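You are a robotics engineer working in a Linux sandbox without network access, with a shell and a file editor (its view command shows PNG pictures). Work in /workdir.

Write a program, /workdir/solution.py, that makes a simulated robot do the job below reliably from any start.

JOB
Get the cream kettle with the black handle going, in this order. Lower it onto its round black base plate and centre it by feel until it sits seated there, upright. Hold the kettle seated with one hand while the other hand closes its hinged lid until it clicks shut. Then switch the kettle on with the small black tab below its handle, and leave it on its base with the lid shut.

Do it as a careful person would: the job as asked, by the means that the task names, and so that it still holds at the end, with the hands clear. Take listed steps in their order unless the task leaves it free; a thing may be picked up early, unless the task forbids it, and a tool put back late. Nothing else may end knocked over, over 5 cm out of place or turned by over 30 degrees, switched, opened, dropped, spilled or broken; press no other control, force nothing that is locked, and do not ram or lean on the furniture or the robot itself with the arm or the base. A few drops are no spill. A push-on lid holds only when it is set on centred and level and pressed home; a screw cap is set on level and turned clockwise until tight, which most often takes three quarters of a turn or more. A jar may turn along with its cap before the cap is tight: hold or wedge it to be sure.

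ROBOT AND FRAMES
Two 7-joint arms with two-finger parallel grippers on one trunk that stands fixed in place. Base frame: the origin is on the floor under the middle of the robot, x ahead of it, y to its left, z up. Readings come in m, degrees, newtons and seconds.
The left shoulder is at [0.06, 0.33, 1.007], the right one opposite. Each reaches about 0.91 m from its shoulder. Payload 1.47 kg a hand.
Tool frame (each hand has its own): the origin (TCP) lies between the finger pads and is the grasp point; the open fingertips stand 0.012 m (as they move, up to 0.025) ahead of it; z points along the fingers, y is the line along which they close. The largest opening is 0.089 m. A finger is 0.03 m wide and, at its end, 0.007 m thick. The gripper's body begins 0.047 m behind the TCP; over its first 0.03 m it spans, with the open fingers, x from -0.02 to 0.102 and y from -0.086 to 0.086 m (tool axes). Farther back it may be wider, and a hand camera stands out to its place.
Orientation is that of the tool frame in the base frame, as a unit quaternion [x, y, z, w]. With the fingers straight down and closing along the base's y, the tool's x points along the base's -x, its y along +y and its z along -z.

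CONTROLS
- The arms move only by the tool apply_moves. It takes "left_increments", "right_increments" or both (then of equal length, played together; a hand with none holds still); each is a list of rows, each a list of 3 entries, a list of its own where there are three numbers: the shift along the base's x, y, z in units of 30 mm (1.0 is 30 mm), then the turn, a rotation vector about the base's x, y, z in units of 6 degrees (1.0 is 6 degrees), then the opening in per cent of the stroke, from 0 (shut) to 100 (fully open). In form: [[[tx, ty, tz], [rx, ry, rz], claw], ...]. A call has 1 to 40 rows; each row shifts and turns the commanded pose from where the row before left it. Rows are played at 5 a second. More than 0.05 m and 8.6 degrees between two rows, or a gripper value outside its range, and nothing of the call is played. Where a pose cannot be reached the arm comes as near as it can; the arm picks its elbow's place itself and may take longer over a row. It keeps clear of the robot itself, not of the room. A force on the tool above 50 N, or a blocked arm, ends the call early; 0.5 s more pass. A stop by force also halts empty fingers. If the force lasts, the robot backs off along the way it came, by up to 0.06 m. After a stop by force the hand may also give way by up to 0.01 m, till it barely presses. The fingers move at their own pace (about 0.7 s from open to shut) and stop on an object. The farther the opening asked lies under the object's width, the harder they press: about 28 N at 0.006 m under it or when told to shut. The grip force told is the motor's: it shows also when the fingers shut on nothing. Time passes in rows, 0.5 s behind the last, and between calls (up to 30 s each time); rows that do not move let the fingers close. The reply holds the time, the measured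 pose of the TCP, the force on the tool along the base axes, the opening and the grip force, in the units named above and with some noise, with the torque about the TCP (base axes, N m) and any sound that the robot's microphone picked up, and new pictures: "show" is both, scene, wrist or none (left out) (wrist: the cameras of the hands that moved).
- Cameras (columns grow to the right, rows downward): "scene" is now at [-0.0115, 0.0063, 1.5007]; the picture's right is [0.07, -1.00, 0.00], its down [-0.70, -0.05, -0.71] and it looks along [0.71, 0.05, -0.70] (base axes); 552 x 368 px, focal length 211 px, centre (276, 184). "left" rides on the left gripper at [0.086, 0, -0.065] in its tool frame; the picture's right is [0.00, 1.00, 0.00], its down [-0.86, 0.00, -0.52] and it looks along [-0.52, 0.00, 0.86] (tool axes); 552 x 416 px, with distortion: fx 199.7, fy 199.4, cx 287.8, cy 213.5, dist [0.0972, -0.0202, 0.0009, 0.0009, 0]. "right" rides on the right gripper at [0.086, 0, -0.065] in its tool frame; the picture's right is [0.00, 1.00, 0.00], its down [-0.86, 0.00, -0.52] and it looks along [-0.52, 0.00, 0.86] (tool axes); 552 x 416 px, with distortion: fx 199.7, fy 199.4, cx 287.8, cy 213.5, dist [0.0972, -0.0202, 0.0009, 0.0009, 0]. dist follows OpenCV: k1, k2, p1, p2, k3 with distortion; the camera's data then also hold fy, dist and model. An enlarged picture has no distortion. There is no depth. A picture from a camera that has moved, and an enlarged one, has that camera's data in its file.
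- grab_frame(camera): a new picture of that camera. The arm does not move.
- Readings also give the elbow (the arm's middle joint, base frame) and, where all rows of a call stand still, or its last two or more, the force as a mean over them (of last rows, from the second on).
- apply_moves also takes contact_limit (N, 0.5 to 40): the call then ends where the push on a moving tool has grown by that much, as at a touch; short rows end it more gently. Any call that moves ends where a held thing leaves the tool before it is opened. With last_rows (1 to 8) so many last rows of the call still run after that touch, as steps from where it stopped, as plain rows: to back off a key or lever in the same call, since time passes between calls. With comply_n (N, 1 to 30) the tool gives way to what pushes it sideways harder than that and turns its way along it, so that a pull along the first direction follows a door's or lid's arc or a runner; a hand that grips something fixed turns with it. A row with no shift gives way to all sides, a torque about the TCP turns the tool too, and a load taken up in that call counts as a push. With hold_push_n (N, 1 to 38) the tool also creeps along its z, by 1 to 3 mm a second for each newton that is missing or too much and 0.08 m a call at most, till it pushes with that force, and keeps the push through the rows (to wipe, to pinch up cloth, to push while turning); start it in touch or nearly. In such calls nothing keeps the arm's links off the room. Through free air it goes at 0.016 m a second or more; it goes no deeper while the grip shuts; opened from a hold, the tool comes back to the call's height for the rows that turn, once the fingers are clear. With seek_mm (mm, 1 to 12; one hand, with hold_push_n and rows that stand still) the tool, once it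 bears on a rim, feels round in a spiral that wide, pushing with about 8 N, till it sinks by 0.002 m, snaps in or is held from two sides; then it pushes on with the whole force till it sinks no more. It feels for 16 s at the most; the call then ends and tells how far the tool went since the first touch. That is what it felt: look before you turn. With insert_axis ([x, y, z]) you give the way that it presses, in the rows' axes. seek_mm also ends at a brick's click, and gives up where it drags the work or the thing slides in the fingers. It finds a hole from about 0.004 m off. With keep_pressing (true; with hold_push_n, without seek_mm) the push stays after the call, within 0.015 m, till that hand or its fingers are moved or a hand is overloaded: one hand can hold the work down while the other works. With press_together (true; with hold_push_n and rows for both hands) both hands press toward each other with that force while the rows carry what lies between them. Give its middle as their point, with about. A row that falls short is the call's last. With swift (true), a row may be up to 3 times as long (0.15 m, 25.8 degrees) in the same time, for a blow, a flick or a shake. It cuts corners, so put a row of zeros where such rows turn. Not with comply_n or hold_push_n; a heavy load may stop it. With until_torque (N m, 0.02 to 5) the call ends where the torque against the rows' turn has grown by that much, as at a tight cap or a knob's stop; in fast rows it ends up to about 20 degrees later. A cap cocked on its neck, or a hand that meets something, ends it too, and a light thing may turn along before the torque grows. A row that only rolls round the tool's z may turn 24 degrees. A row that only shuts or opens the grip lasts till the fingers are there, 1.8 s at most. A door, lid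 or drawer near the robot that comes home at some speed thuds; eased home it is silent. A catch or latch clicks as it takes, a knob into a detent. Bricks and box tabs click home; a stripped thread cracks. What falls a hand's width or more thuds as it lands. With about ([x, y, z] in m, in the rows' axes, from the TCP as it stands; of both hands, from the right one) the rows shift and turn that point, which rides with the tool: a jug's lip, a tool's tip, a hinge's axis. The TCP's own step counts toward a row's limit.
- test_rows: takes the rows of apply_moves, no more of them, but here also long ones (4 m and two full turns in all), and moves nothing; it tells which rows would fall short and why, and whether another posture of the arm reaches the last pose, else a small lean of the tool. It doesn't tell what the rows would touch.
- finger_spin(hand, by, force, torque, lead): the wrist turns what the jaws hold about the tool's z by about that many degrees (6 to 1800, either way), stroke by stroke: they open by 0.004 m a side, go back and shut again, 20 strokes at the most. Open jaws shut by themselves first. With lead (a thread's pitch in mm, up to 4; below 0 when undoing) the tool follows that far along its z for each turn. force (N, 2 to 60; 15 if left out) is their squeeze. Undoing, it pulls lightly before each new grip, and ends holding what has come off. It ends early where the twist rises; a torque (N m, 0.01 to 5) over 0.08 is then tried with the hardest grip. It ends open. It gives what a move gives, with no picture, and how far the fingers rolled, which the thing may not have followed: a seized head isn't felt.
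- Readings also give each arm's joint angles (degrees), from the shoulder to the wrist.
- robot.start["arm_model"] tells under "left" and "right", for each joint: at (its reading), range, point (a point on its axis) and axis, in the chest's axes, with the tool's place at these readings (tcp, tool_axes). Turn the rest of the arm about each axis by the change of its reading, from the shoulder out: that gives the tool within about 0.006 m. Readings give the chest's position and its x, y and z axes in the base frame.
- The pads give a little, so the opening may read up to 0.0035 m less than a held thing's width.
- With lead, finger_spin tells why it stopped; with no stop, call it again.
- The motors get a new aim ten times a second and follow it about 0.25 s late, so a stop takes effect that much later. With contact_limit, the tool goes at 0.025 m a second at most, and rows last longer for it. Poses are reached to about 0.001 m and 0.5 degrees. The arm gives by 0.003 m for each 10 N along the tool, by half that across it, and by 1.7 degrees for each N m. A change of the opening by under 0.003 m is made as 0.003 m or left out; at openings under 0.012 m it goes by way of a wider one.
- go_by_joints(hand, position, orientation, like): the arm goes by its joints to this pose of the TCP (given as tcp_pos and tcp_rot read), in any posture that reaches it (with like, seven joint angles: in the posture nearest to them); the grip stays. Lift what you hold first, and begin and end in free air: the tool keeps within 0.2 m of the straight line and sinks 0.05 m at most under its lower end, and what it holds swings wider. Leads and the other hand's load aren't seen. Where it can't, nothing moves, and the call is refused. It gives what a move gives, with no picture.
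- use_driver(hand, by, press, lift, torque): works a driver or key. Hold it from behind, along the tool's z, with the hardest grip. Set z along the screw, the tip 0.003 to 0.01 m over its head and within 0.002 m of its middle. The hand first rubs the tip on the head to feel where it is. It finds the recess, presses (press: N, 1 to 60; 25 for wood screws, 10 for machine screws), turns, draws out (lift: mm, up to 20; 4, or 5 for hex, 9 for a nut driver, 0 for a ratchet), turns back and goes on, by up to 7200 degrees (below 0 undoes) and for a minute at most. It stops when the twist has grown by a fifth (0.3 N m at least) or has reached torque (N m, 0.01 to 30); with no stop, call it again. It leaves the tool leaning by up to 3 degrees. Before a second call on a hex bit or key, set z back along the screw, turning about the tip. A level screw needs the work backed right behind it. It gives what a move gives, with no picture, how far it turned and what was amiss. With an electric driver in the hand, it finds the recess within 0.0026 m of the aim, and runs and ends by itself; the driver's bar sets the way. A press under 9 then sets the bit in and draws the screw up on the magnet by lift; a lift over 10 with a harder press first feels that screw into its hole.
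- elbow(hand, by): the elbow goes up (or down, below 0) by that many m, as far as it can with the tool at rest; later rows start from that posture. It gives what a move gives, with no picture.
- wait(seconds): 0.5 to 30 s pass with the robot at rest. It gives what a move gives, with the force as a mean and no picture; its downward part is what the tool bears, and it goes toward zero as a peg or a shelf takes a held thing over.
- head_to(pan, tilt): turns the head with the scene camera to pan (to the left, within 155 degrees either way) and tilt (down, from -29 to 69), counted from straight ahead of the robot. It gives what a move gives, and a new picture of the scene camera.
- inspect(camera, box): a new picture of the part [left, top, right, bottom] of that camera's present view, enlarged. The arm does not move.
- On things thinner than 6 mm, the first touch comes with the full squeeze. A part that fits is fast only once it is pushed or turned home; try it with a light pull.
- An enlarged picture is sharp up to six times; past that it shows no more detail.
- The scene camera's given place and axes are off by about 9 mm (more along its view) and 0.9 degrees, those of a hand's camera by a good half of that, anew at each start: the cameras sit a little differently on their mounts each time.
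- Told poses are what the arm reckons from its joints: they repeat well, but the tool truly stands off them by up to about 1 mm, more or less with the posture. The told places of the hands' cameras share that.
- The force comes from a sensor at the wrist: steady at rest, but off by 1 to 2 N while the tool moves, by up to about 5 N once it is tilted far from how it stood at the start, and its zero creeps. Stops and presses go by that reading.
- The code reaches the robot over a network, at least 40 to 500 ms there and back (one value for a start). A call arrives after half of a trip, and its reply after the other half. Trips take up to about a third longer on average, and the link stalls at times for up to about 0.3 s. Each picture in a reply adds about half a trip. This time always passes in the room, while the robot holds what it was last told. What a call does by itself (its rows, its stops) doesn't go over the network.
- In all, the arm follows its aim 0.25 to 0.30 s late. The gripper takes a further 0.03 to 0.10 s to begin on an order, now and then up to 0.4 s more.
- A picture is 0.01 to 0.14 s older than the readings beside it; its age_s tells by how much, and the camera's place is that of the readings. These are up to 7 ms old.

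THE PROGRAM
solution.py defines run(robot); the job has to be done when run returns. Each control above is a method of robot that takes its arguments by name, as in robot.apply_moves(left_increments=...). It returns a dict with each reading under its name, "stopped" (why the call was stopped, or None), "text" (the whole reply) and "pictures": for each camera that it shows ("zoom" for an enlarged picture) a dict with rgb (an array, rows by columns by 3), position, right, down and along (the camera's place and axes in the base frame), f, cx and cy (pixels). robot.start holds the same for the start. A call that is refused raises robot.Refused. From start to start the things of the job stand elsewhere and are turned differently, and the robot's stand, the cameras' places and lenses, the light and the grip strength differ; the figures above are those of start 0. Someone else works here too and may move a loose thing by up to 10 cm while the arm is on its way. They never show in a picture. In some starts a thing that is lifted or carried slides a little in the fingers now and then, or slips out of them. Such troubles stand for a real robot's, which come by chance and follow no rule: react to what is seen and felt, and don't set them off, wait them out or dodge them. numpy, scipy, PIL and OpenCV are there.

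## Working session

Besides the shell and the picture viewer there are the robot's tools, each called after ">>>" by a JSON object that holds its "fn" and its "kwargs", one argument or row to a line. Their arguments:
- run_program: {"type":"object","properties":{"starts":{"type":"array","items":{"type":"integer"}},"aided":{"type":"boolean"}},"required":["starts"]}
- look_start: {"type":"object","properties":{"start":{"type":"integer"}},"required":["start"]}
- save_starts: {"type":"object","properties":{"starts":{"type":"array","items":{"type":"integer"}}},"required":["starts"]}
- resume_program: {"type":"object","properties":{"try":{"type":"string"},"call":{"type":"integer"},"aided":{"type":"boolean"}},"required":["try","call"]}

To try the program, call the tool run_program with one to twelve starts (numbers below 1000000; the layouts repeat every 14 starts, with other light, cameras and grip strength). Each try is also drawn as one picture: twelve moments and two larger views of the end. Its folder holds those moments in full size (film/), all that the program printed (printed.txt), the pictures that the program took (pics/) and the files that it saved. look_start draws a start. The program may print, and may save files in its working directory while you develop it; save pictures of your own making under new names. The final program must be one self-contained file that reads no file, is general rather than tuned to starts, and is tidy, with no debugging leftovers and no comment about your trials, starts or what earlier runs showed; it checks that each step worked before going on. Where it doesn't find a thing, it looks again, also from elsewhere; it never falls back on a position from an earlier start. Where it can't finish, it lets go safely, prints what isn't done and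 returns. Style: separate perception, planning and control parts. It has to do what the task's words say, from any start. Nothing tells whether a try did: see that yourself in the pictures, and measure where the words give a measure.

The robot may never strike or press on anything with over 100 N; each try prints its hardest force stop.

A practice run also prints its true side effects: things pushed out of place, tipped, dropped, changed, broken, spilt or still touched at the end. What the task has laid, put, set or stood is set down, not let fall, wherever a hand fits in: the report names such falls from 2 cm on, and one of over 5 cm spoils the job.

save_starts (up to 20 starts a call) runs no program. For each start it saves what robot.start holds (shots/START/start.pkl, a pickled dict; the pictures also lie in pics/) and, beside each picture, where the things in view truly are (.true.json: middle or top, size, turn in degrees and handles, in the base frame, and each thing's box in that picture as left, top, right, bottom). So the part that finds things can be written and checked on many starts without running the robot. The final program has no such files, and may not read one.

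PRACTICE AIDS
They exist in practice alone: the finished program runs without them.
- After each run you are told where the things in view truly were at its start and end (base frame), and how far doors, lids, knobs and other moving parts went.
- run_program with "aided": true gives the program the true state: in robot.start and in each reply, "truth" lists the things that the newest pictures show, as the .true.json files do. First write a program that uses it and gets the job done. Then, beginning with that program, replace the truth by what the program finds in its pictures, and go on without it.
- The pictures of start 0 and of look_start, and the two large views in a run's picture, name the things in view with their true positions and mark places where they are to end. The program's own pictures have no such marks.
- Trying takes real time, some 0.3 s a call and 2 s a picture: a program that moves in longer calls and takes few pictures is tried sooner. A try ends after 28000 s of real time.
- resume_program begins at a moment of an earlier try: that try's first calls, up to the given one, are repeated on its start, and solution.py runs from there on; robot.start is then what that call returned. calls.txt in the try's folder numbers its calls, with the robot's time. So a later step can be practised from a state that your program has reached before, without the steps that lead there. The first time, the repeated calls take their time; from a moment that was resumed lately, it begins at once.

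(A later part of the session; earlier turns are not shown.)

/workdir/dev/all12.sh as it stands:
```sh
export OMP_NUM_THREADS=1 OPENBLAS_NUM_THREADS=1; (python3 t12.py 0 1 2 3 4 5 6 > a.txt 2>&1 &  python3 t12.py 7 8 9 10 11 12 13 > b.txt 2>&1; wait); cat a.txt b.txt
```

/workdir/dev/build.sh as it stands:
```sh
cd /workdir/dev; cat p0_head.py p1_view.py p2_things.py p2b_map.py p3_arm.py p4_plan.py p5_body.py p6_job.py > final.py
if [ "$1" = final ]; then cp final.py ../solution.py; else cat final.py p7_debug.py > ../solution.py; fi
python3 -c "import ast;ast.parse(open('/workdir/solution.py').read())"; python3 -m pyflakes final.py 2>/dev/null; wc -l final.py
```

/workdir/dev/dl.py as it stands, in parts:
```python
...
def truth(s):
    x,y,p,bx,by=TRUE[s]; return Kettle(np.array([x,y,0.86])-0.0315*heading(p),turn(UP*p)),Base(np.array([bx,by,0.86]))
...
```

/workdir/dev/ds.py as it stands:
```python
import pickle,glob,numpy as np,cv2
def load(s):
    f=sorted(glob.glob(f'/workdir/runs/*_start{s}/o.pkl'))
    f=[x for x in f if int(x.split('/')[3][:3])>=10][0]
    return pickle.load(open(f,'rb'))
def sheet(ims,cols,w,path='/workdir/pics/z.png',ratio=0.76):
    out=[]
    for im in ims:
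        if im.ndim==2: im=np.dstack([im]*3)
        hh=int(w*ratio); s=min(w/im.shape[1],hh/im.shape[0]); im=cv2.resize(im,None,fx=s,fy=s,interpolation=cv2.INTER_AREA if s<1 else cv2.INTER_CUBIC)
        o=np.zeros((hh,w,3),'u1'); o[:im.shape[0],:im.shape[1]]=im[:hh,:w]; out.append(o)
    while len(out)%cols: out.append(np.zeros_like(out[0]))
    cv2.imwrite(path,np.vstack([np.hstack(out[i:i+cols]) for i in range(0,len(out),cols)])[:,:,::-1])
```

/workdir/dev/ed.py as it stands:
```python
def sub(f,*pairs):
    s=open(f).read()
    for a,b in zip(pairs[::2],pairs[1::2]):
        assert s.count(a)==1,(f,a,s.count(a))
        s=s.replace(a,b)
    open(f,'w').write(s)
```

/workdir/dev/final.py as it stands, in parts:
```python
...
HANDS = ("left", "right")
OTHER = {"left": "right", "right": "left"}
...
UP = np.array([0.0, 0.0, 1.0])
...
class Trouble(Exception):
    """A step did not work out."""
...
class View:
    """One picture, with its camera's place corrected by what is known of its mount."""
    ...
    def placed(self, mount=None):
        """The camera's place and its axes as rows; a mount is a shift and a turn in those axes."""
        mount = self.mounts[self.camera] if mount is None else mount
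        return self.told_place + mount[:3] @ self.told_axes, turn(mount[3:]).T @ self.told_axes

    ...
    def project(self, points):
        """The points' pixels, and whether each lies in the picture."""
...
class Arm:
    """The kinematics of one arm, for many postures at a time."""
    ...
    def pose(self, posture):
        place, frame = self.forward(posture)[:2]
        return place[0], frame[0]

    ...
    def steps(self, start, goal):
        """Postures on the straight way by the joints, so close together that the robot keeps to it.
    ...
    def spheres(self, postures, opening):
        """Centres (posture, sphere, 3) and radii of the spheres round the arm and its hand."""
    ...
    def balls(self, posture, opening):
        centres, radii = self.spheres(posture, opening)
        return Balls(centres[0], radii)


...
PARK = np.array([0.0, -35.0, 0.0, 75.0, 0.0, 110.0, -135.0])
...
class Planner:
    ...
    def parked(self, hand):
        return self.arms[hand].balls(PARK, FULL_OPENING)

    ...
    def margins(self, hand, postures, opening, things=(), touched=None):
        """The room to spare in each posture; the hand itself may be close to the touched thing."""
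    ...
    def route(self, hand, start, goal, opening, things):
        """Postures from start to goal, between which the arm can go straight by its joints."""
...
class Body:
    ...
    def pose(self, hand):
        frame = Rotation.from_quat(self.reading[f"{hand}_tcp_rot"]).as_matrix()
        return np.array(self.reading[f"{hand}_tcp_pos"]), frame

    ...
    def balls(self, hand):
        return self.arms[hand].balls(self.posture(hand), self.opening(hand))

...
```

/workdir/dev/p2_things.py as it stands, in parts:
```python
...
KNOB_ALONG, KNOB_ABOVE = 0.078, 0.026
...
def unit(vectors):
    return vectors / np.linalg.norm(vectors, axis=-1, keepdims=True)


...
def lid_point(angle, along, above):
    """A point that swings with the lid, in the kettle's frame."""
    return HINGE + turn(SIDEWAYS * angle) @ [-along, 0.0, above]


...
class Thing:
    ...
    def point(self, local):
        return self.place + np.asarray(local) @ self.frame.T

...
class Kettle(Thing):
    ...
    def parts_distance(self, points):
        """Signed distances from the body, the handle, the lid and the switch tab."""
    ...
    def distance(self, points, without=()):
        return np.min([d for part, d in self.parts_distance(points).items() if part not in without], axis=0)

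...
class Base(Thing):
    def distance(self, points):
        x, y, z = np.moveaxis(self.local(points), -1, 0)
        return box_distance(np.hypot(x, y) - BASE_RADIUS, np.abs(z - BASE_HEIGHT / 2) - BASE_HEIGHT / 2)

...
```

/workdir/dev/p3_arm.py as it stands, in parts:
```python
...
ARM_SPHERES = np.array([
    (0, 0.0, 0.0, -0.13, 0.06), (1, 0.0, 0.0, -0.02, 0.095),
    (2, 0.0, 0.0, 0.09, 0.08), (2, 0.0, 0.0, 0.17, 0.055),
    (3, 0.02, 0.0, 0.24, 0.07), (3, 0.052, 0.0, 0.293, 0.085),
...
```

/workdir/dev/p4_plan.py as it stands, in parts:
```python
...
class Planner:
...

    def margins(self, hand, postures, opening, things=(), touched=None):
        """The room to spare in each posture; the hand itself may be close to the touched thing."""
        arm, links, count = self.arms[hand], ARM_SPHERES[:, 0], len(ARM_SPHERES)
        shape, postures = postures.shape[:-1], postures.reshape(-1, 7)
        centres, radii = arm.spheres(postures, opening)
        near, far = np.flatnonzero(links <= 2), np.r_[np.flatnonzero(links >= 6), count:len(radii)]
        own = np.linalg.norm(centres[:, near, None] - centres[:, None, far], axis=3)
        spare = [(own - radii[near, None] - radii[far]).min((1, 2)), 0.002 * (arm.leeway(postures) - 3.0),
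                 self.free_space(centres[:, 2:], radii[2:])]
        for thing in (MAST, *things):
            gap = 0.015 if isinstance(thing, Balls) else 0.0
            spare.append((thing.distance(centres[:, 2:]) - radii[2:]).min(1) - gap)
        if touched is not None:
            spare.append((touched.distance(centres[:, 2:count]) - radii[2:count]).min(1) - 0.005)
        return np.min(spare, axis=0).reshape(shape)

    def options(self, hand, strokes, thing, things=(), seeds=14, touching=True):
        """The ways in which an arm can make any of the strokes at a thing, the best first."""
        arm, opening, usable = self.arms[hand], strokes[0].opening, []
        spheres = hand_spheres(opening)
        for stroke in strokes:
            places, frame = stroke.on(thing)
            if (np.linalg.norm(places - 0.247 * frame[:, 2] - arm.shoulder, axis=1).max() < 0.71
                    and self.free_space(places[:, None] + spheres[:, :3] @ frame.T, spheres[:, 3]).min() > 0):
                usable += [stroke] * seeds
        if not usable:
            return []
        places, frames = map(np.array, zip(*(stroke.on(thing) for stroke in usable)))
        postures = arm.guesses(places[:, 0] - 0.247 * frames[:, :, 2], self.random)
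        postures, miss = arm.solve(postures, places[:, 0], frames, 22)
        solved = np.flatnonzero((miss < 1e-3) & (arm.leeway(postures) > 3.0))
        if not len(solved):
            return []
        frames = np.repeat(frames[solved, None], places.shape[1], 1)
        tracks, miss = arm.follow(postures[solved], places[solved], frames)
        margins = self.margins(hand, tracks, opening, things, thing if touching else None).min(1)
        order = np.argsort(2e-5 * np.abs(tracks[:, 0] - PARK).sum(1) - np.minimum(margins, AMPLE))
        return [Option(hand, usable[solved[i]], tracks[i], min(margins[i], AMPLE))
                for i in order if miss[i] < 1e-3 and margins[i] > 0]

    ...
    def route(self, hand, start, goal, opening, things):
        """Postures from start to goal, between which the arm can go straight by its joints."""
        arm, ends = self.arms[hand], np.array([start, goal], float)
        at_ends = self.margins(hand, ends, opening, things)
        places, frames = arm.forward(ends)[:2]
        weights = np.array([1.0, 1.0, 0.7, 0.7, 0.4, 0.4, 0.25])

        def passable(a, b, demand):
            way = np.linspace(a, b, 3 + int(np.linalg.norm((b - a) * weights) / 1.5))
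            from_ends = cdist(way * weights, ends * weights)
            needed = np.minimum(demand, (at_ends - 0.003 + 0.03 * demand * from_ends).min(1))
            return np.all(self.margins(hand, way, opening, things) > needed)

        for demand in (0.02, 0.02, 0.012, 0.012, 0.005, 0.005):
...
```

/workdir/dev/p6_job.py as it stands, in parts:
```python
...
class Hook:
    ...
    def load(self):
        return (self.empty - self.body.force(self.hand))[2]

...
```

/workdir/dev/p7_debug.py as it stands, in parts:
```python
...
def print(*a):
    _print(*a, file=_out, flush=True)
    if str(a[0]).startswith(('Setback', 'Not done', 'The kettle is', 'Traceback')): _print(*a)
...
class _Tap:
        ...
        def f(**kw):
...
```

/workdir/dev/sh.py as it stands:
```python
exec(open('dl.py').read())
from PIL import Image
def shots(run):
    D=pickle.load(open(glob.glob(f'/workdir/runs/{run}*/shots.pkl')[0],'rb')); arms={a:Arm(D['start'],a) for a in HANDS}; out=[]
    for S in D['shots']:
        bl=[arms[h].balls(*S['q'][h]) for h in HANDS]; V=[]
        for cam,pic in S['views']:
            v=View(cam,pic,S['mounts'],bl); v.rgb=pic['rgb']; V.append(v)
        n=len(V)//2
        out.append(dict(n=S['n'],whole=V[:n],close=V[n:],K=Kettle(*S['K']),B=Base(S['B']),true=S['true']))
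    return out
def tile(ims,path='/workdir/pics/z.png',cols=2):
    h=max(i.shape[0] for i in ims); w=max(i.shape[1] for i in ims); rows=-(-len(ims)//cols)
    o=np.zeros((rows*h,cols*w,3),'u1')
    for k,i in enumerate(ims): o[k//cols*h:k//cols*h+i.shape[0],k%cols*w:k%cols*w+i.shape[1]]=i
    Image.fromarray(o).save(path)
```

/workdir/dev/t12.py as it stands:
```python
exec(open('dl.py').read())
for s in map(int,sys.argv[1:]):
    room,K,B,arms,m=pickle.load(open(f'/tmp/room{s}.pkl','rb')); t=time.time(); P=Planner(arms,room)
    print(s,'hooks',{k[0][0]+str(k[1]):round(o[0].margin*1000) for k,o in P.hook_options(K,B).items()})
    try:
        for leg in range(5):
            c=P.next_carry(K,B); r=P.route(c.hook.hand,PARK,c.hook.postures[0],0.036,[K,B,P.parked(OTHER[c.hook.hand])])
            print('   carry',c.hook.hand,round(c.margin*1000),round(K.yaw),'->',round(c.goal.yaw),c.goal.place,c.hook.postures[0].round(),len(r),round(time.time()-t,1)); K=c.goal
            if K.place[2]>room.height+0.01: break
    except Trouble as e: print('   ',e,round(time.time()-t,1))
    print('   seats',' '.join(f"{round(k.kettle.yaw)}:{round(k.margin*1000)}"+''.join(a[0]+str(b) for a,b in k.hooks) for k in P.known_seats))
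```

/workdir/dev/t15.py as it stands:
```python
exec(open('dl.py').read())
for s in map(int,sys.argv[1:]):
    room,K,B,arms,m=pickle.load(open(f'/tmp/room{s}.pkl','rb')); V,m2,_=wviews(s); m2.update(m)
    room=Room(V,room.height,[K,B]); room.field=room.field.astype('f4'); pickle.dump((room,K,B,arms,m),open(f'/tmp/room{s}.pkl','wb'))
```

View /workdir/runs/022_start25/film.png

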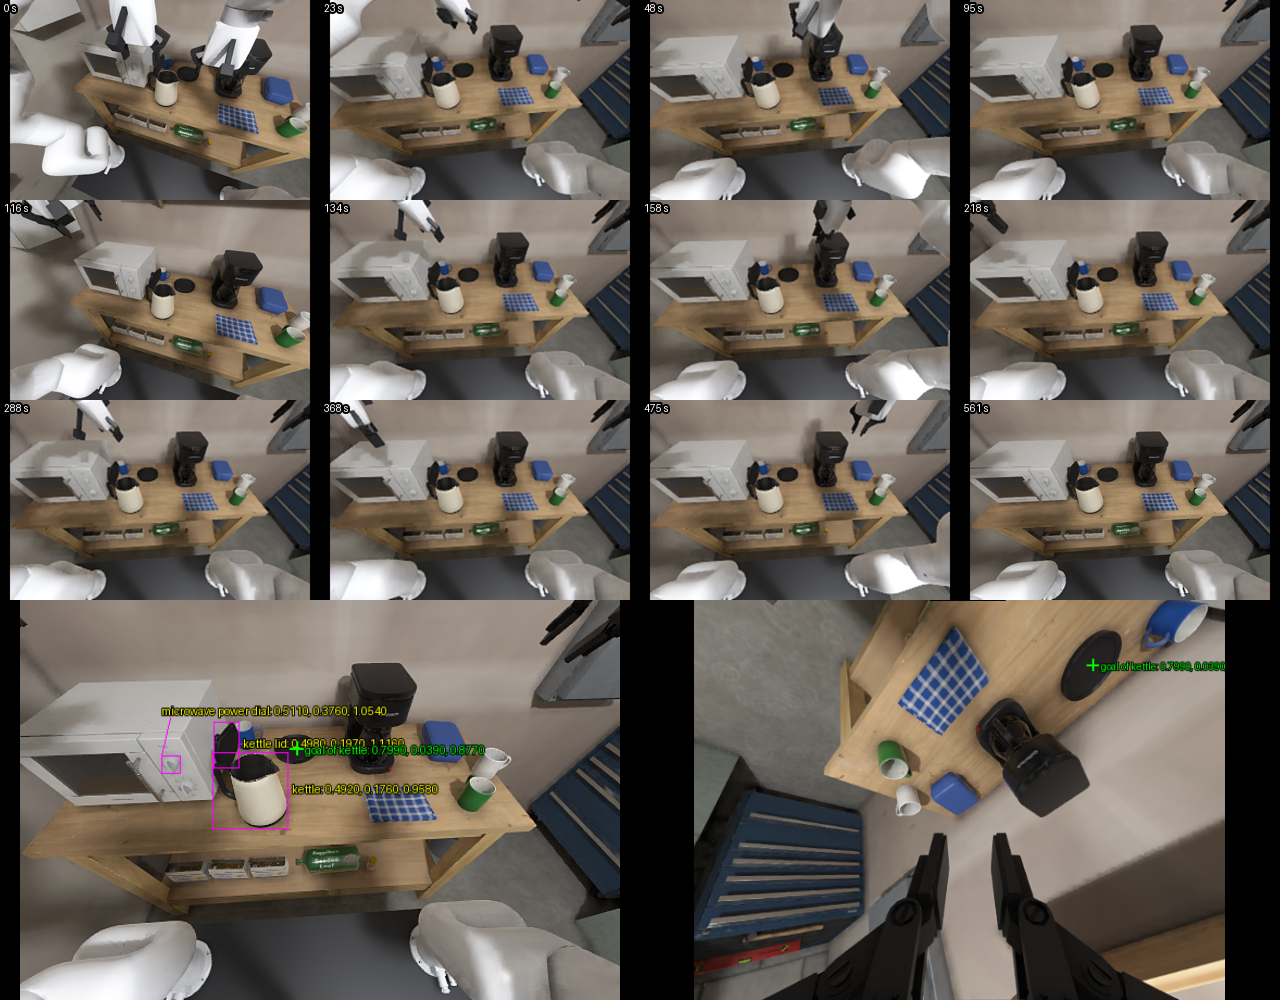

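```bash
cd /workdir/dev; cat > t38.py <<'E'
exec(open('dl.py').read())
np.set_printoptions(precision=1)
D=pickle.load(open('/workdir/runs/022_start25/shots.pkl','rb')); arm=Arm(D['start'],'right'); K,B=truth(11)
a=np.array([68.7, 32.2, 9.8, 83.8, -86.4, 101.4, 23.1]); b=np.array([74,48,4,80,-95,89,38.])
for q in [*np.linspace(a,b,9),np.array([70,36,8,81,-90,97,27.])]:
    c,r=arm.spheres(q,0.036); pd=K.parts_distance(c[0]); p,f=arm.pose(q)
    print(q,1000*p,{k:(int(np.argmin(d-r))-16,round(1000*(d-r).min())) for k,d in pd.items()})
print(f.round(2))
for name,pt in dict(lidtop=lid_point(82,0.11,0),knob=lid_point(82,KNOB_ALONG,KNOB_ABOVE),l1=lid_point(82,.062,0)+[0,.058,0],l2=lid_point(82,.062,0)-[0,.058,0],h=np.array([.11,0,.185])).items(): print(name,1000*(K.point(pt)-p)@f)
E
python t38.py; cat ../runs/022_start25/printed.txt | head; ls ../runs/022_start25/pics | head -40
```

```text
[ 68.7  32.2   9.8  83.8 -86.4 101.4  23.1] [ 444.5  153.7 1100.9] {'body': (16, 9), 'handle': (10, 79), 'lid': (13, 21), 'tab': (18, 211)}
[ 69.4  34.2   9.1  83.3 -87.5  99.9  25. ] [ 446.4  166.1 1085.9] {'body': (17, -4), 'handle': (10, 76), 'lid': (13, 12), 'tab': (18, 195)}
[ 70.   36.2   8.4  82.8 -88.6  98.3  26.8] [ 447.9  178.2 1070.5] {'body': (18, -18), 'handle': (10, 76), 'lid': (14, 7), 'tab': (18, 181)}
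[ 70.7  38.1   7.6  82.4 -89.6  96.8  28.7] [ 448.8  190.1 1054.8] {'body': (18, -22), 'handle': (10, 79), 'lid': (15, 1), 'tab': (18, 167)}
[ 71.3  40.1   6.9  81.9 -90.7  95.2  30.6] [ 449.2  201.6 1038.6] {'body': (18, -14), 'handle': (15, 20), 'lid': (15, 4), 'tab': (18, 154)}
[ 72.   42.1   6.2  81.4 -91.8  93.7  32.4] [ 449.   212.7 1022. ] {'body': (18, -6), 'handle': (15, 18), 'lid': (15, 19), 'tab': (18, 143)}
[ 72.7  44.    5.5  81.  -92.8  92.1  34.3] [ 448.3  223.4 1005.1] {'body': (18, 3), 'handle': (15, 24), 'lid': (15, 37), 'tab': (18, 134)}
[ 73.3  46.    4.7  80.5 -93.9  90.5  36.1] [447.1 233.7 987.8] {'body': (18, 11), 'handle': (15, 34), 'lid': (15, 55), 'tab': (18, 127)}
[ 74.  48.   4.  80. -95.  89.  38.] [445.4 243.6 970. ] {'body': (18, 19), 'handle': (18, 36), 'lid': (15, 74), 'tab': (18, 123)}
[ 70.  36.   8.  81. -90.  97.  27.] [ 453.4  187.4 1088. ] {'body': (18, 0), 'handle': (7, 78), 'lid': (14, -6), 'tab': (18, 193)}
[[ 0.3  0.   0.9]
 [ 0.9 -0.  -0.3]
 [-0.   1.  -0. ]]
lidtop [15.6 81.  39.8]
knob [45.3 52.9 34.9]
l1 [ 11.4  32.  -17.1]
l2 [33.1 35.  96.8]
h [ 79.  -42.1  31.1]
Setback: the right arm was stopped (right hand): the force on the tool passed its limit at 66 N (the readings are from after the stop).
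Setback: the arms have no room to bring the kettle to its base.
Setback: the arms have no room to bring the kettle to its base.
Setback: the arms have no room to bring the kettle to its base.
Setback: the arms have no room to bring the kettle to its base.
Setback: the arms have no room to bring the kettle to its base.
Setback: the arms have no room to bring the kettle to its base.
Setback: the arms have no room to bring the kettle to its base.
Not done: seat the kettle on its base, shut the lid, switch the kettle on.
000_left.json
000_left.png
000_right.json
000_right.png
000_scene.json
000_scene.png
008_scene.json
008_scene.png
014_left.json
014_left.png
020_left.json
020_left.png
025_left.json
025_left.png
036_right.json
036_right.png
043_right.json
043_right.png
048_right.json
048_right.png
072_scene.json
072_scene.png
073_zoom.json
073_zoom.png
074_scene.json
074_scene.png
075_zoom.json
075_zoom.png
076_scene.json
076_scene.png
082_left.json
082_left.png
088_left.json
088_left.png
093_left.json
093_left.png
102_right.json
102_right.png
108_right.json
108_right.png
```

```bash
cd /workdir/dev; cat > t39.py <<'E'
exec(open('dl.py').read())
np.set_printoptions(precision=1)
room,K,B,arms,m=pickle.load(open(f'/tmp/room11.pkl','rb')); P=Planner(arms,room)
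goal=np.array([74,48,4,80,-95,89,38.]); things=[K,B,P.parked('left')]
print(1000*P.margins('right',np.array([PARK,goal]),0.036,things))
for i in range(5):
    r=P.route('right',PARK,goal,0.036,things)
    print(r.round())
    for a,b in zip(r,r[1:]): print('  ',1000*P.margins('right',np.linspace(a,b,100),0.036,things).min(), len(arms['right'].steps(a,b)))
E
python t39.py; sed -n 43,54p ../runs/022_start25/calls.txt | cut -c1-250; grep -n "go " ../runs/022_start25/log.txt | head
```

```text
[ 74. -20.]
[[   0.  -35.    0.   75.    0.  110. -135.]
 [  75.  -19.   -4.   72.  -57.   70.  -29.]
 [  74.   48.    4.   80.  -95.   89.   38.]]
   69.73179542942464 4
   -20.705917988275612 4
[[   0.  -35.    0.   75.    0.  110. -135.]
 [  49.  -16.  -11.   78.  -55.  101.  -30.]
 [  73.   40.    4.   68.  -94.   87.   17.]
 [  74.   48.    4.   80.  -95.   89.   38.]]
   74.0 3
   -5.747357473555266 4
   -20.42604399525496 1
[[   0.  -35.    0.   75.    0.  110. -135.]
 [  47.    2.    4.   79.  -92.   99.  -57.]
 [  74.   37.    5.   74.  -94.   88.   21.]
 [  74.   48.    4.   80.  -95.   89.   38.]]
   67.87419241666794 5
   -14.646322942227119 2
   -21.44725317257442 1
[[   0.  -35.    0.   75.    0.  110. -135.]
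 [  63.    3.   11.   80.  -69.  116.    9.]
 [  74.   48.    4.   80.  -95.   89.   38.]]
   58.04523601401243 5
   -19.98957998533362 3
[[   0.  -35.    0.   75.    0.  110. -135.]
 [  36.  -13.    0.   54.  -39.  117.  -90.]
 [  71.   47.    4.   58.  -95.   84.   15.]
 [  74.   48.    4.   80.  -95.   89.   38.]]
   56.29200255587867 2
   -11.873458942279617 4
   -19.98957998533362 2
43 69.6 s go_by_joints
44 94.8 s apply_moves
45 97.0 s go_by_joints
46 98.6 s go_by_joints
47 100.0 s go_by_joints
48 101.3 s go_by_joints
49 102.6 s go_by_joints
50 103.9 s go_by_joints
51 105.1 s go_by_joints
52 106.4 s go_by_joints
53 107.9 s go_by_joints
54 109.5 s go_by_joints
1:[3 t4] go left [   0.  -35.    0.   75.    0.  110. -135.] off 1 
2:[6 t8] go right [   0.  -35.    0.   75.    0.  110. -135.] off 1 
3:[6 t8] go left [   0.  -35.    0.   75.    0.  110. -135.] off 1 
6:[43 t70] go left [   0.  -35.    0.   75.    0.  110. -135.] off 1 
7:[43 t70] go left [   0.  -35.    0.   75.    0.  110. -135.] off 1 
10:[52 t106] go TROUBLE the right arm was stopped (right hand): the force on the tool passed its limit at 66 N (the readings are from after the stop)
12:[52 t106] go left [   0.  -35.    0.   75.    0.  110. -135.] off 1 
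13:[57 t114] go right [   0.  -35.    0.   75.    0.  110. -135.] off 1 
14:[57 t114] go left [   0.  -35.    0.   75.    0.  110. -135.] off 1 
19:[61 t118] go left [   0.  -35.    0.   75.    0.  110. -135.] off 1 
```

```bash
cd /workdir/dev; cat > t39.py <<'E'
exec(open('dl.py').read())
np.set_printoptions(precision=1)
room,K,B,arms,m=pickle.load(open(f'/tmp/room11.pkl','rb')); P=Planner(arms,room)
goal=np.array([74,48,4,80,-95,89,38.]); arm=arms['right']
for t in ([],[K],[B],[P.parked('left')]): print(1000*P.margins('right',np.array([goal]),0.036,t))
c,r=arm.spheres(goal,0.036); print(1000*(P.parked('left').distance(c[0])-r)); print(1000*(K.distance(c[0])-r)); print(1000*c[0,:16])
print(1000*P.parked('left').centres[:6])
E
python t39.py
```

```text
[15.4]
[15.4]
[15.4]
[-20.]
[514.1 470.  426.4 406.  341.  275.7 222.9 175.9 142.4 103.4  64.3  29.   21.3   5.4  -5.   53.2  74.2 129.2 131.8 167.8 171.  204.4 204.  207.9 179.  176.4 200.6 232.5
 238.4 249.1 271.8 294.7 252.7 273.9 296.5]
[501.3 476.1 432.7 415.4 356.6 300.5 263.5 236.  223.4 209.6 202.9 208.3 190.1 192.9 202.2 163.6 132.  103.7  99.7  83.2  77.9  66.4  70.   62.9  77.5 139.8 115.5  68.7
  57.1  49.6  37.5  23.9  42.1  32.9  20. ]
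[[  59.7 -329.9  877.1]
 [  59.7 -329.9  987.1]
 [  78.2 -265.6 1067.3]
 [  94.6 -208.5 1120.9]
 [ 111.3 -145.3 1152.9]
 [ 125.9  -86.2 1164.6]
 [ 144.1  -10.9 1170.5]
 [ 159.2   58.  1147.3]
 [ 166.7   96.8 1116.6]
 [ 174.3  135.6 1085.9]
 [ 185.2  195.5 1082.9]
 [ 196.5  255.  1054.8]
 [ 190.7  222.1 1011.1]
 [ 196.5  256.2  990.5]
 [ 196.4  285.1  968.4]
 [ 245.8  276.8  968.7]]
[[  59.9  330.1  877.1]
 [  59.9  330.1  987.1]
 [   8.2  330.1 1080.8]
 [ -37.6  330.1 1146.4]
 [ -61.4  330.1 1215.2]
 [ -65.6  330.1 1276.9]]
```

```bash
cd /workdir/dev; cat > t40.py <<'E'
exec(open('sh.py').read())
D=pickle.load(open('/workdir/runs/022_start25/shots.pkl','rb')); arms={a:Arm(D['start'],a) for a in HANDS}
S=shots('022_start25'); ims=[]
def over(v,qs):
    im=cv2.resize(v.rgb,None,fx=2,fy=2).copy(); eye=v.placed()[0]
    for h in HANDS:
        b=arms[h].balls(*qs[h])
        for c,r in list(zip(b.centres,b.radii))[:6]:
            d=unit(c-eye); a=unit(np.cross(d,UP)); e=np.cross(d,a); t=np.radians(np.arange(0,360,6))[:,None]
            px,ins=v.project(c+r*(np.cos(t)*a+np.sin(t)*e))
            for p in px[ins]: cv2.circle(im,tuple((2*p).round().astype(int).tolist()),1,(255,0,0),-1)
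    return im
ims.append(over(S[0]['whole'][0],D['shots'][0]['q']))
import json
j=json.load(open('/workdir/runs/022_start25/pics/000_scene.json')); j['rgb']=np.array(Image.open('/workdir/runs/022_start25/pics/000_scene.png').convert('RGB'))
print(j.keys())
v=View('scene',j,D['shots'][0]['mounts']); v.rgb=j['rgb']
ims.append(over(v,{h:(np.array(D['start'][h+'_joint angles']),0.089) for h in HANDS})); print(D['start']['left_joint angles'])
tile(ims,cols=1)
E
python t40.py
```

```text
dict_keys(['position', 'right', 'down', 'along', 'f', 'cx', 'cy', 'age_s', 'rgb'])
[51.6, -23.6, -8.3, 81.2, -3.9, 122.1, -138.1]
```

View /workdir/pics/z.png

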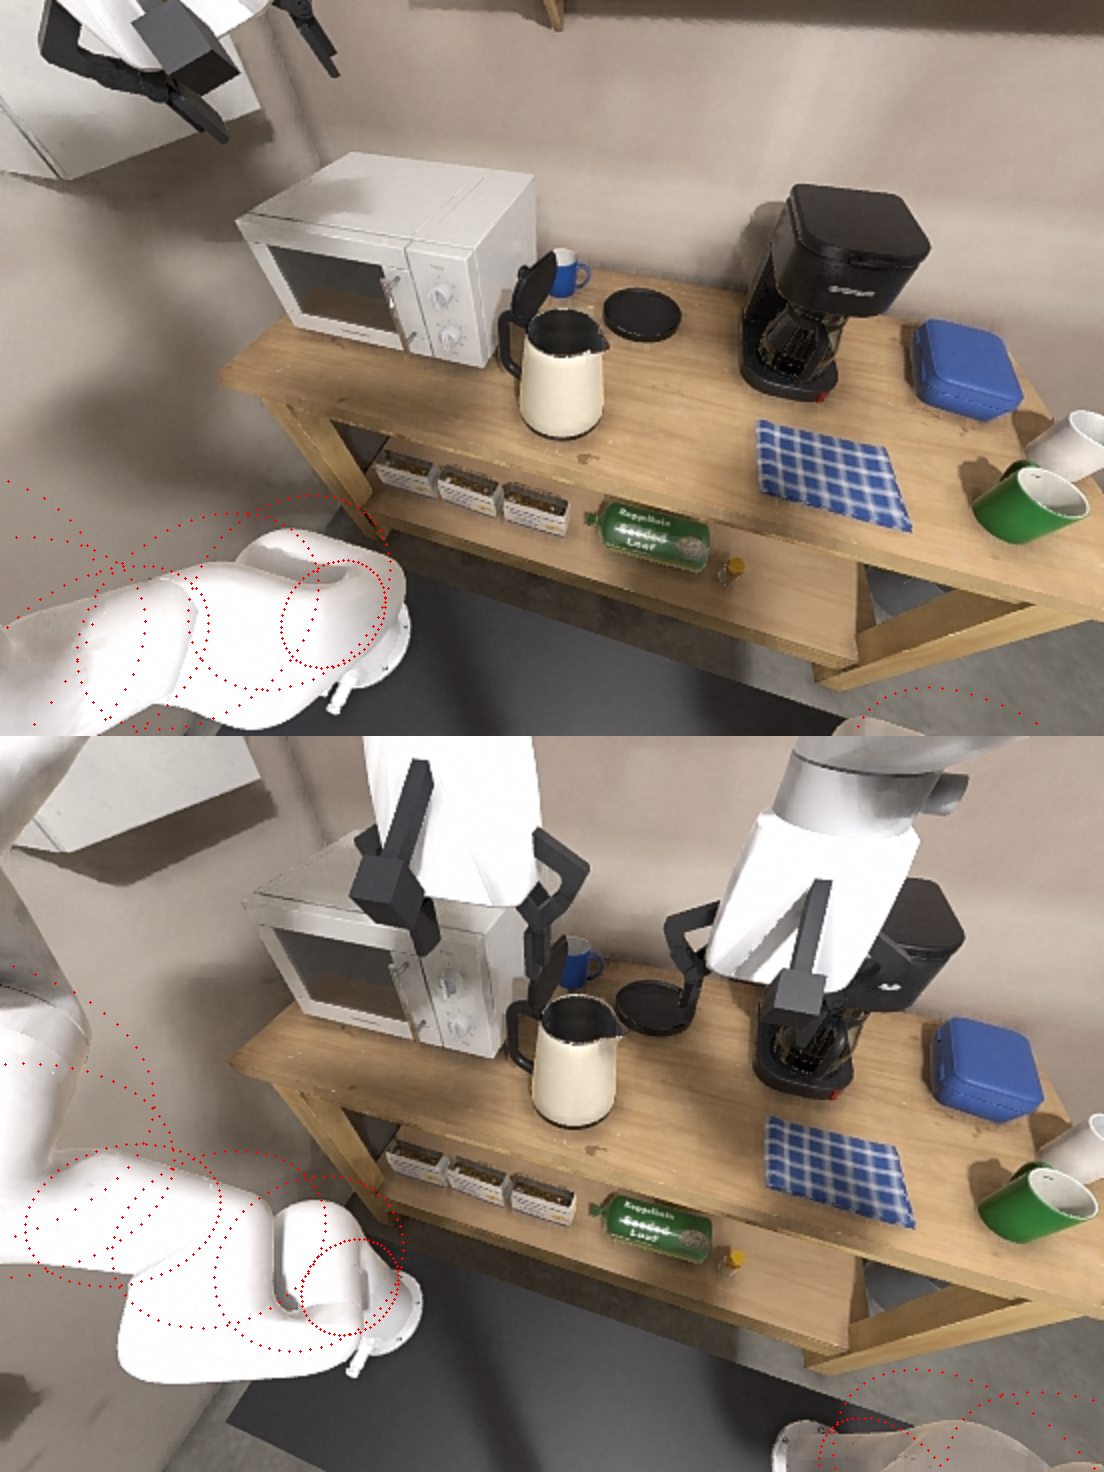

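```bash
cd /workdir/dev; python - <<'E'
from ed import sub
sub('p3_arm.py','''    (0, 0.0, 0.0, -0.13, 0.06), (1, 0.0, 0.0, -0.02, 0.095),
    (2, 0.0, 0.0, 0.09, 0.08), (2, 0.0, 0.0, 0.17, 0.055),''','''    (0, 0.0, 0.0, -0.13, 0.07), (1, 0.0, 0.015, -0.02, 0.072),
    (2, 0.0, -0.06, 0.0, 0.066), (2, 0.0, -0.03, 0.085, 0.075), (2, 0.0, 0.0, 0.17, 0.055),''')
E
sed -i 's/\[:6\]:/[:7]:/' t40.py; cat >> t40.py <<'E'
D=pickle.load(open('/workdir/runs/019_start15/shots.pkl','rb')); S=shots('019_start15')
ims=[i[300:,:600] for i in ims]
for k in (0,4,6,8): ims.append(over(S[k]['whole'][0],D['shots'][k]['q'])[300:,:600])
tile(ims,cols=2)
E
python t40.py
```

```text
dict_keys(['position', 'right', 'down', 'along', 'f', 'cx', 'cy', 'age_s', 'rgb'])
[51.6, -23.6, -8.3, 81.2, -3.9, 122.1, -138.1]
```

View /workdir/pics/z.png

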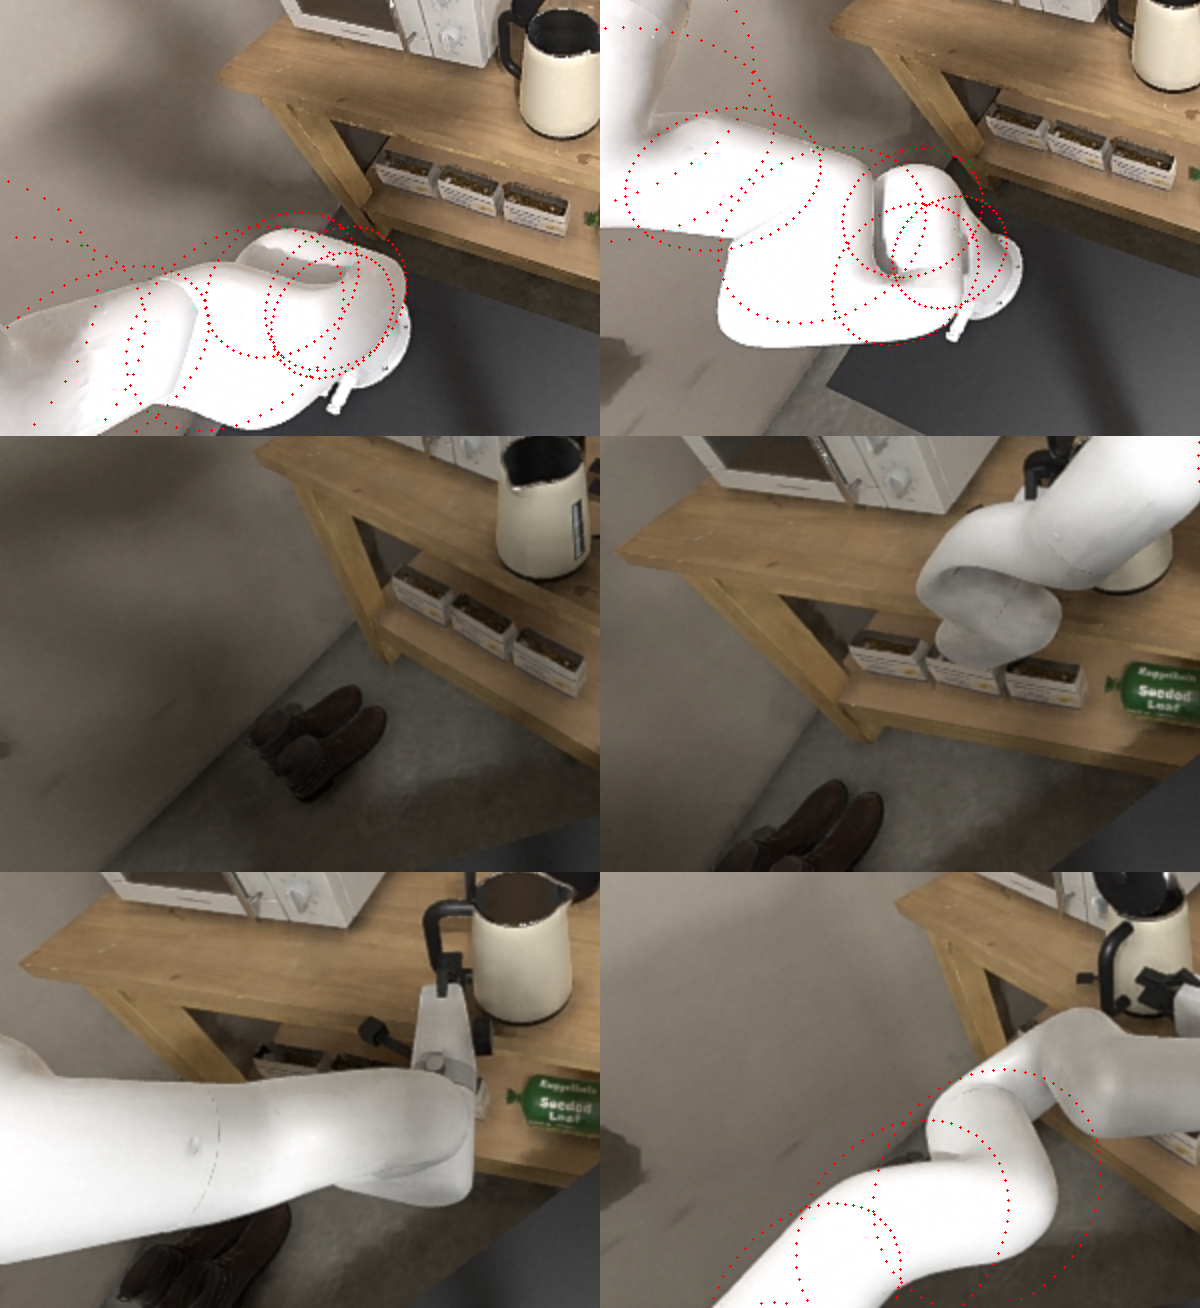

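```bash
cd /workdir/dev; python - <<'E'
from ed import sub
sub('p3_arm.py','(2, 0.0, -0.03, 0.085, 0.075)','(2, 0.0, -0.042, 0.09, 0.076)')
sub('p4_plan.py','''    def margins(self, hand, postures, opening, things=(), touched=None):
        """The room to spare in each posture; the hand itself may be close to the touched thing."""''',
'''    def clearances(self, hand, postures, opening, things=(), touched=None):
        """The room to spare (obstacle, posture); the hand itself may be close to the touched thing."""''',
'''        return np.min(spare, axis=0).reshape(shape)
''','''        return np.reshape(spare, (-1, *shape))

    def margins(self, *arguments):
        return self.clearances(*arguments).min(0)
''',
'''        margins = self.margins(hand, tracks, opening, things, thing if touching else None).min(1)
''','''        things = [*things, self.parked(OTHER[hand])]
        margins = self.margins(hand, tracks, opening, things, thing if touching else None).min(1)
''',
'''        at_ends = self.margins(hand, ends, opening, things)
''','''        at_ends = self.clearances(hand, ends, opening, things)
        if at_ends[:, 1].min() < -0.008:
            raise Trouble(f"the {hand} arm has no room where it is to go")
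''',
'''        def passable(a, b, demand):
''','''        def passable(a, b, demand):
            """Near an end of the route, an obstacle may be as close as it is at that end."""
''',
'''            needed = np.minimum(demand, (at_ends - 0.003 + 0.03 * demand * from_ends).min(1))
            return np.all(self.margins(hand, way, opening, things) > needed)
''','''            needed = np.minimum(demand, (at_ends[:, None] - 0.003 + 0.03 * demand * from_ends).min(2))
            return np.all(self.clearances(hand, way, opening, things) > needed)
''')
E
bash build.sh; bash all12.sh | grep -v seats | cut -c1-150
```

```text
1764 final.py
Traceback (most recent call last):
  File "/workdir/dev/t12.py", line 4, in <module>
    print(s,'hooks',{k[0][0]+str(k[1]):round(o[0].margin*1000) for k,o in P.hook_options(K,B).items()})
                                                                          ~~~~~~~~~~~~~~^^^^^
  File "<string>", line 250, in hook_options
  File "<string>", line 217, in options
  File "<string>", line 195, in margins
  File "<string>", line 184, in clearances
IndexError: index 35 is out of bounds for axis 1 with size 35
Traceback (most recent call last):
  File "/workdir/dev/t12.py", line 4, in <module>
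    print(s,'hooks',{k[0][0]+str(k[1]):round(o[0].margin*1000) for k,o in P.hook_options(K,B).items()})
                                                                          ~~~~~~~~~~~~~~^^^^^
  File "<string>", line 250, in hook_options
  File "<string>", line 217, in options
  File "<string>", line 195, in margins
  File "<string>", line 184, in clearances
IndexError: index 35 is out of bounds for axis 1 with size 35
```

```bash
cd /workdir/dev; sed -i 's/V,m2,_=wviews(s)/V,m2,arms=wviews(s)/' t15.py; python t15.py 0 1 2 3 4 5 6 7 8 9 10 11 12 13; bash all12.sh | grep -v seats | cut -c1-150
```

```text
0 hooks {'l1': 25, 'r1': 25}
   carry right 25 172 -> 180 [0.54 0.   0.86] [ 21.   6.   5. 143. 120.  73. 116.] 3 5.2
   carry left 22 180 -> -136 [0.87 0.09 0.87] [ 56.  17. -56. 139.  99. 101. 123.] 3 5.5
1 hooks {'r0': 25}
   carry right 11 -43 -> 40 [ 0.42 -0.3   0.86] [-15.   6.  -1. 145. 115.  77. -63.] 4 36.4
   carry right 25 40 -> 60 [ 0.42 -0.3   0.86] [ 51.  13.   6. 135. -76. 100.  59.] 3 43.3
   carry left 25 60 -> 120 [ 0.63 -0.21  0.86] [  32.   21.   37.  129. -141.   70. -121.] 3 43.7
   carry right 18 120 -> 104 [ 0.62 -0.51  0.87] [-47. -14.  62. 158. 163.  66. 110.] 3 44.1
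2 hooks {'l0': 25, 'r0': 25}
   carry left 22 -87 -> -80 [0.68 0.27 0.88] [  41.   23.   32.  125. -109.   90.   53.] 4 4.2
3 hooks {'l1': 25}
   carry left 25 6 -> -40 [0.45 0.   0.86] [  7.  20.   1. 124. 102.  81. -55.] 3 7.9
   carry left 22 -40 -> -56 [0.67 0.26 0.88] [ 63.  62.  15.  55. -86. 123.  32.] 4 9.5
4 hooks {'l0': 25, 'r0': 25}
   carry left 22 -84 -> -80 [0.59 0.26 0.87] [  12.   33.   64.  132. -116.  107.   50.] 4 8.3
5 hooks {'l1': 18, 'r0': 25}
   carry right 25 -29 -> -40 [0.57 0.15 0.86] [ -0.  -2.   1. 153. 116.  77. -64.] 3 8.0
   carry left 22 -40 -> -104 [0.79 0.05 0.88] [ 37.  46.  22.  86. -94. 110.  41.] 3 8.3
6 hooks {'l1': 25, 'r1': 25}
   carry left 22 96 -> 152 [0.73 0.07 0.87] [   4.  -19.   43.  166. -121.   64. -106.] 3 4.1
7 hooks {'l0': 22, 'l1': 25, 'r1': 25}
   carry left 19 176 -> -144 [0.69 0.2  0.87] [ 12.  20. -47. 131.  64. 121. 113.] 3 4.9
8 hooks {'l1': 20, 'r1': 25}
   carry left 20 108 -> 152 [0.69 0.   0.87] [  21.  -23.   46.  168.  -90.   72. -117.] 3 5.1
9 hooks {'l0': 22, 'r0': 4}
   carry left 22 -59 -> -80 [0.54 0.21 0.86] [ 71.  32.   6. 105. -79. 104.  50.] 4 6.1
   carry right 22 -80 -> -120 [0.76 0.07 0.87] [  28.   23.   36.  126. -129.   78. -125.] 4 6.3
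10 hooks {'l0': 25, 'l1': 23, 'r0': 25}
   carry right 22 -59 -> -104 [0.65 0.15 0.88] [  18.  -21.   42.  165. -147.   57.  -94.] 4 4.8
11 hooks {}
    the arms have no room to bring the kettle to its base 7.4
12 hooks {'l0': 25, 'r0': 25}
   carry right 22 -80 -> -120 [0.75 0.08 0.87] [  16.   20.   61.  140. -120.   92. -125.] 4 2.3
13 hooks {'l0': 23, 'r0': 22}
   carry right 21 -65 -> -136 [0.75 0.02 0.88] [  24.  -20.   26.  168. -153.   58.  -96.] 3 3.8
```

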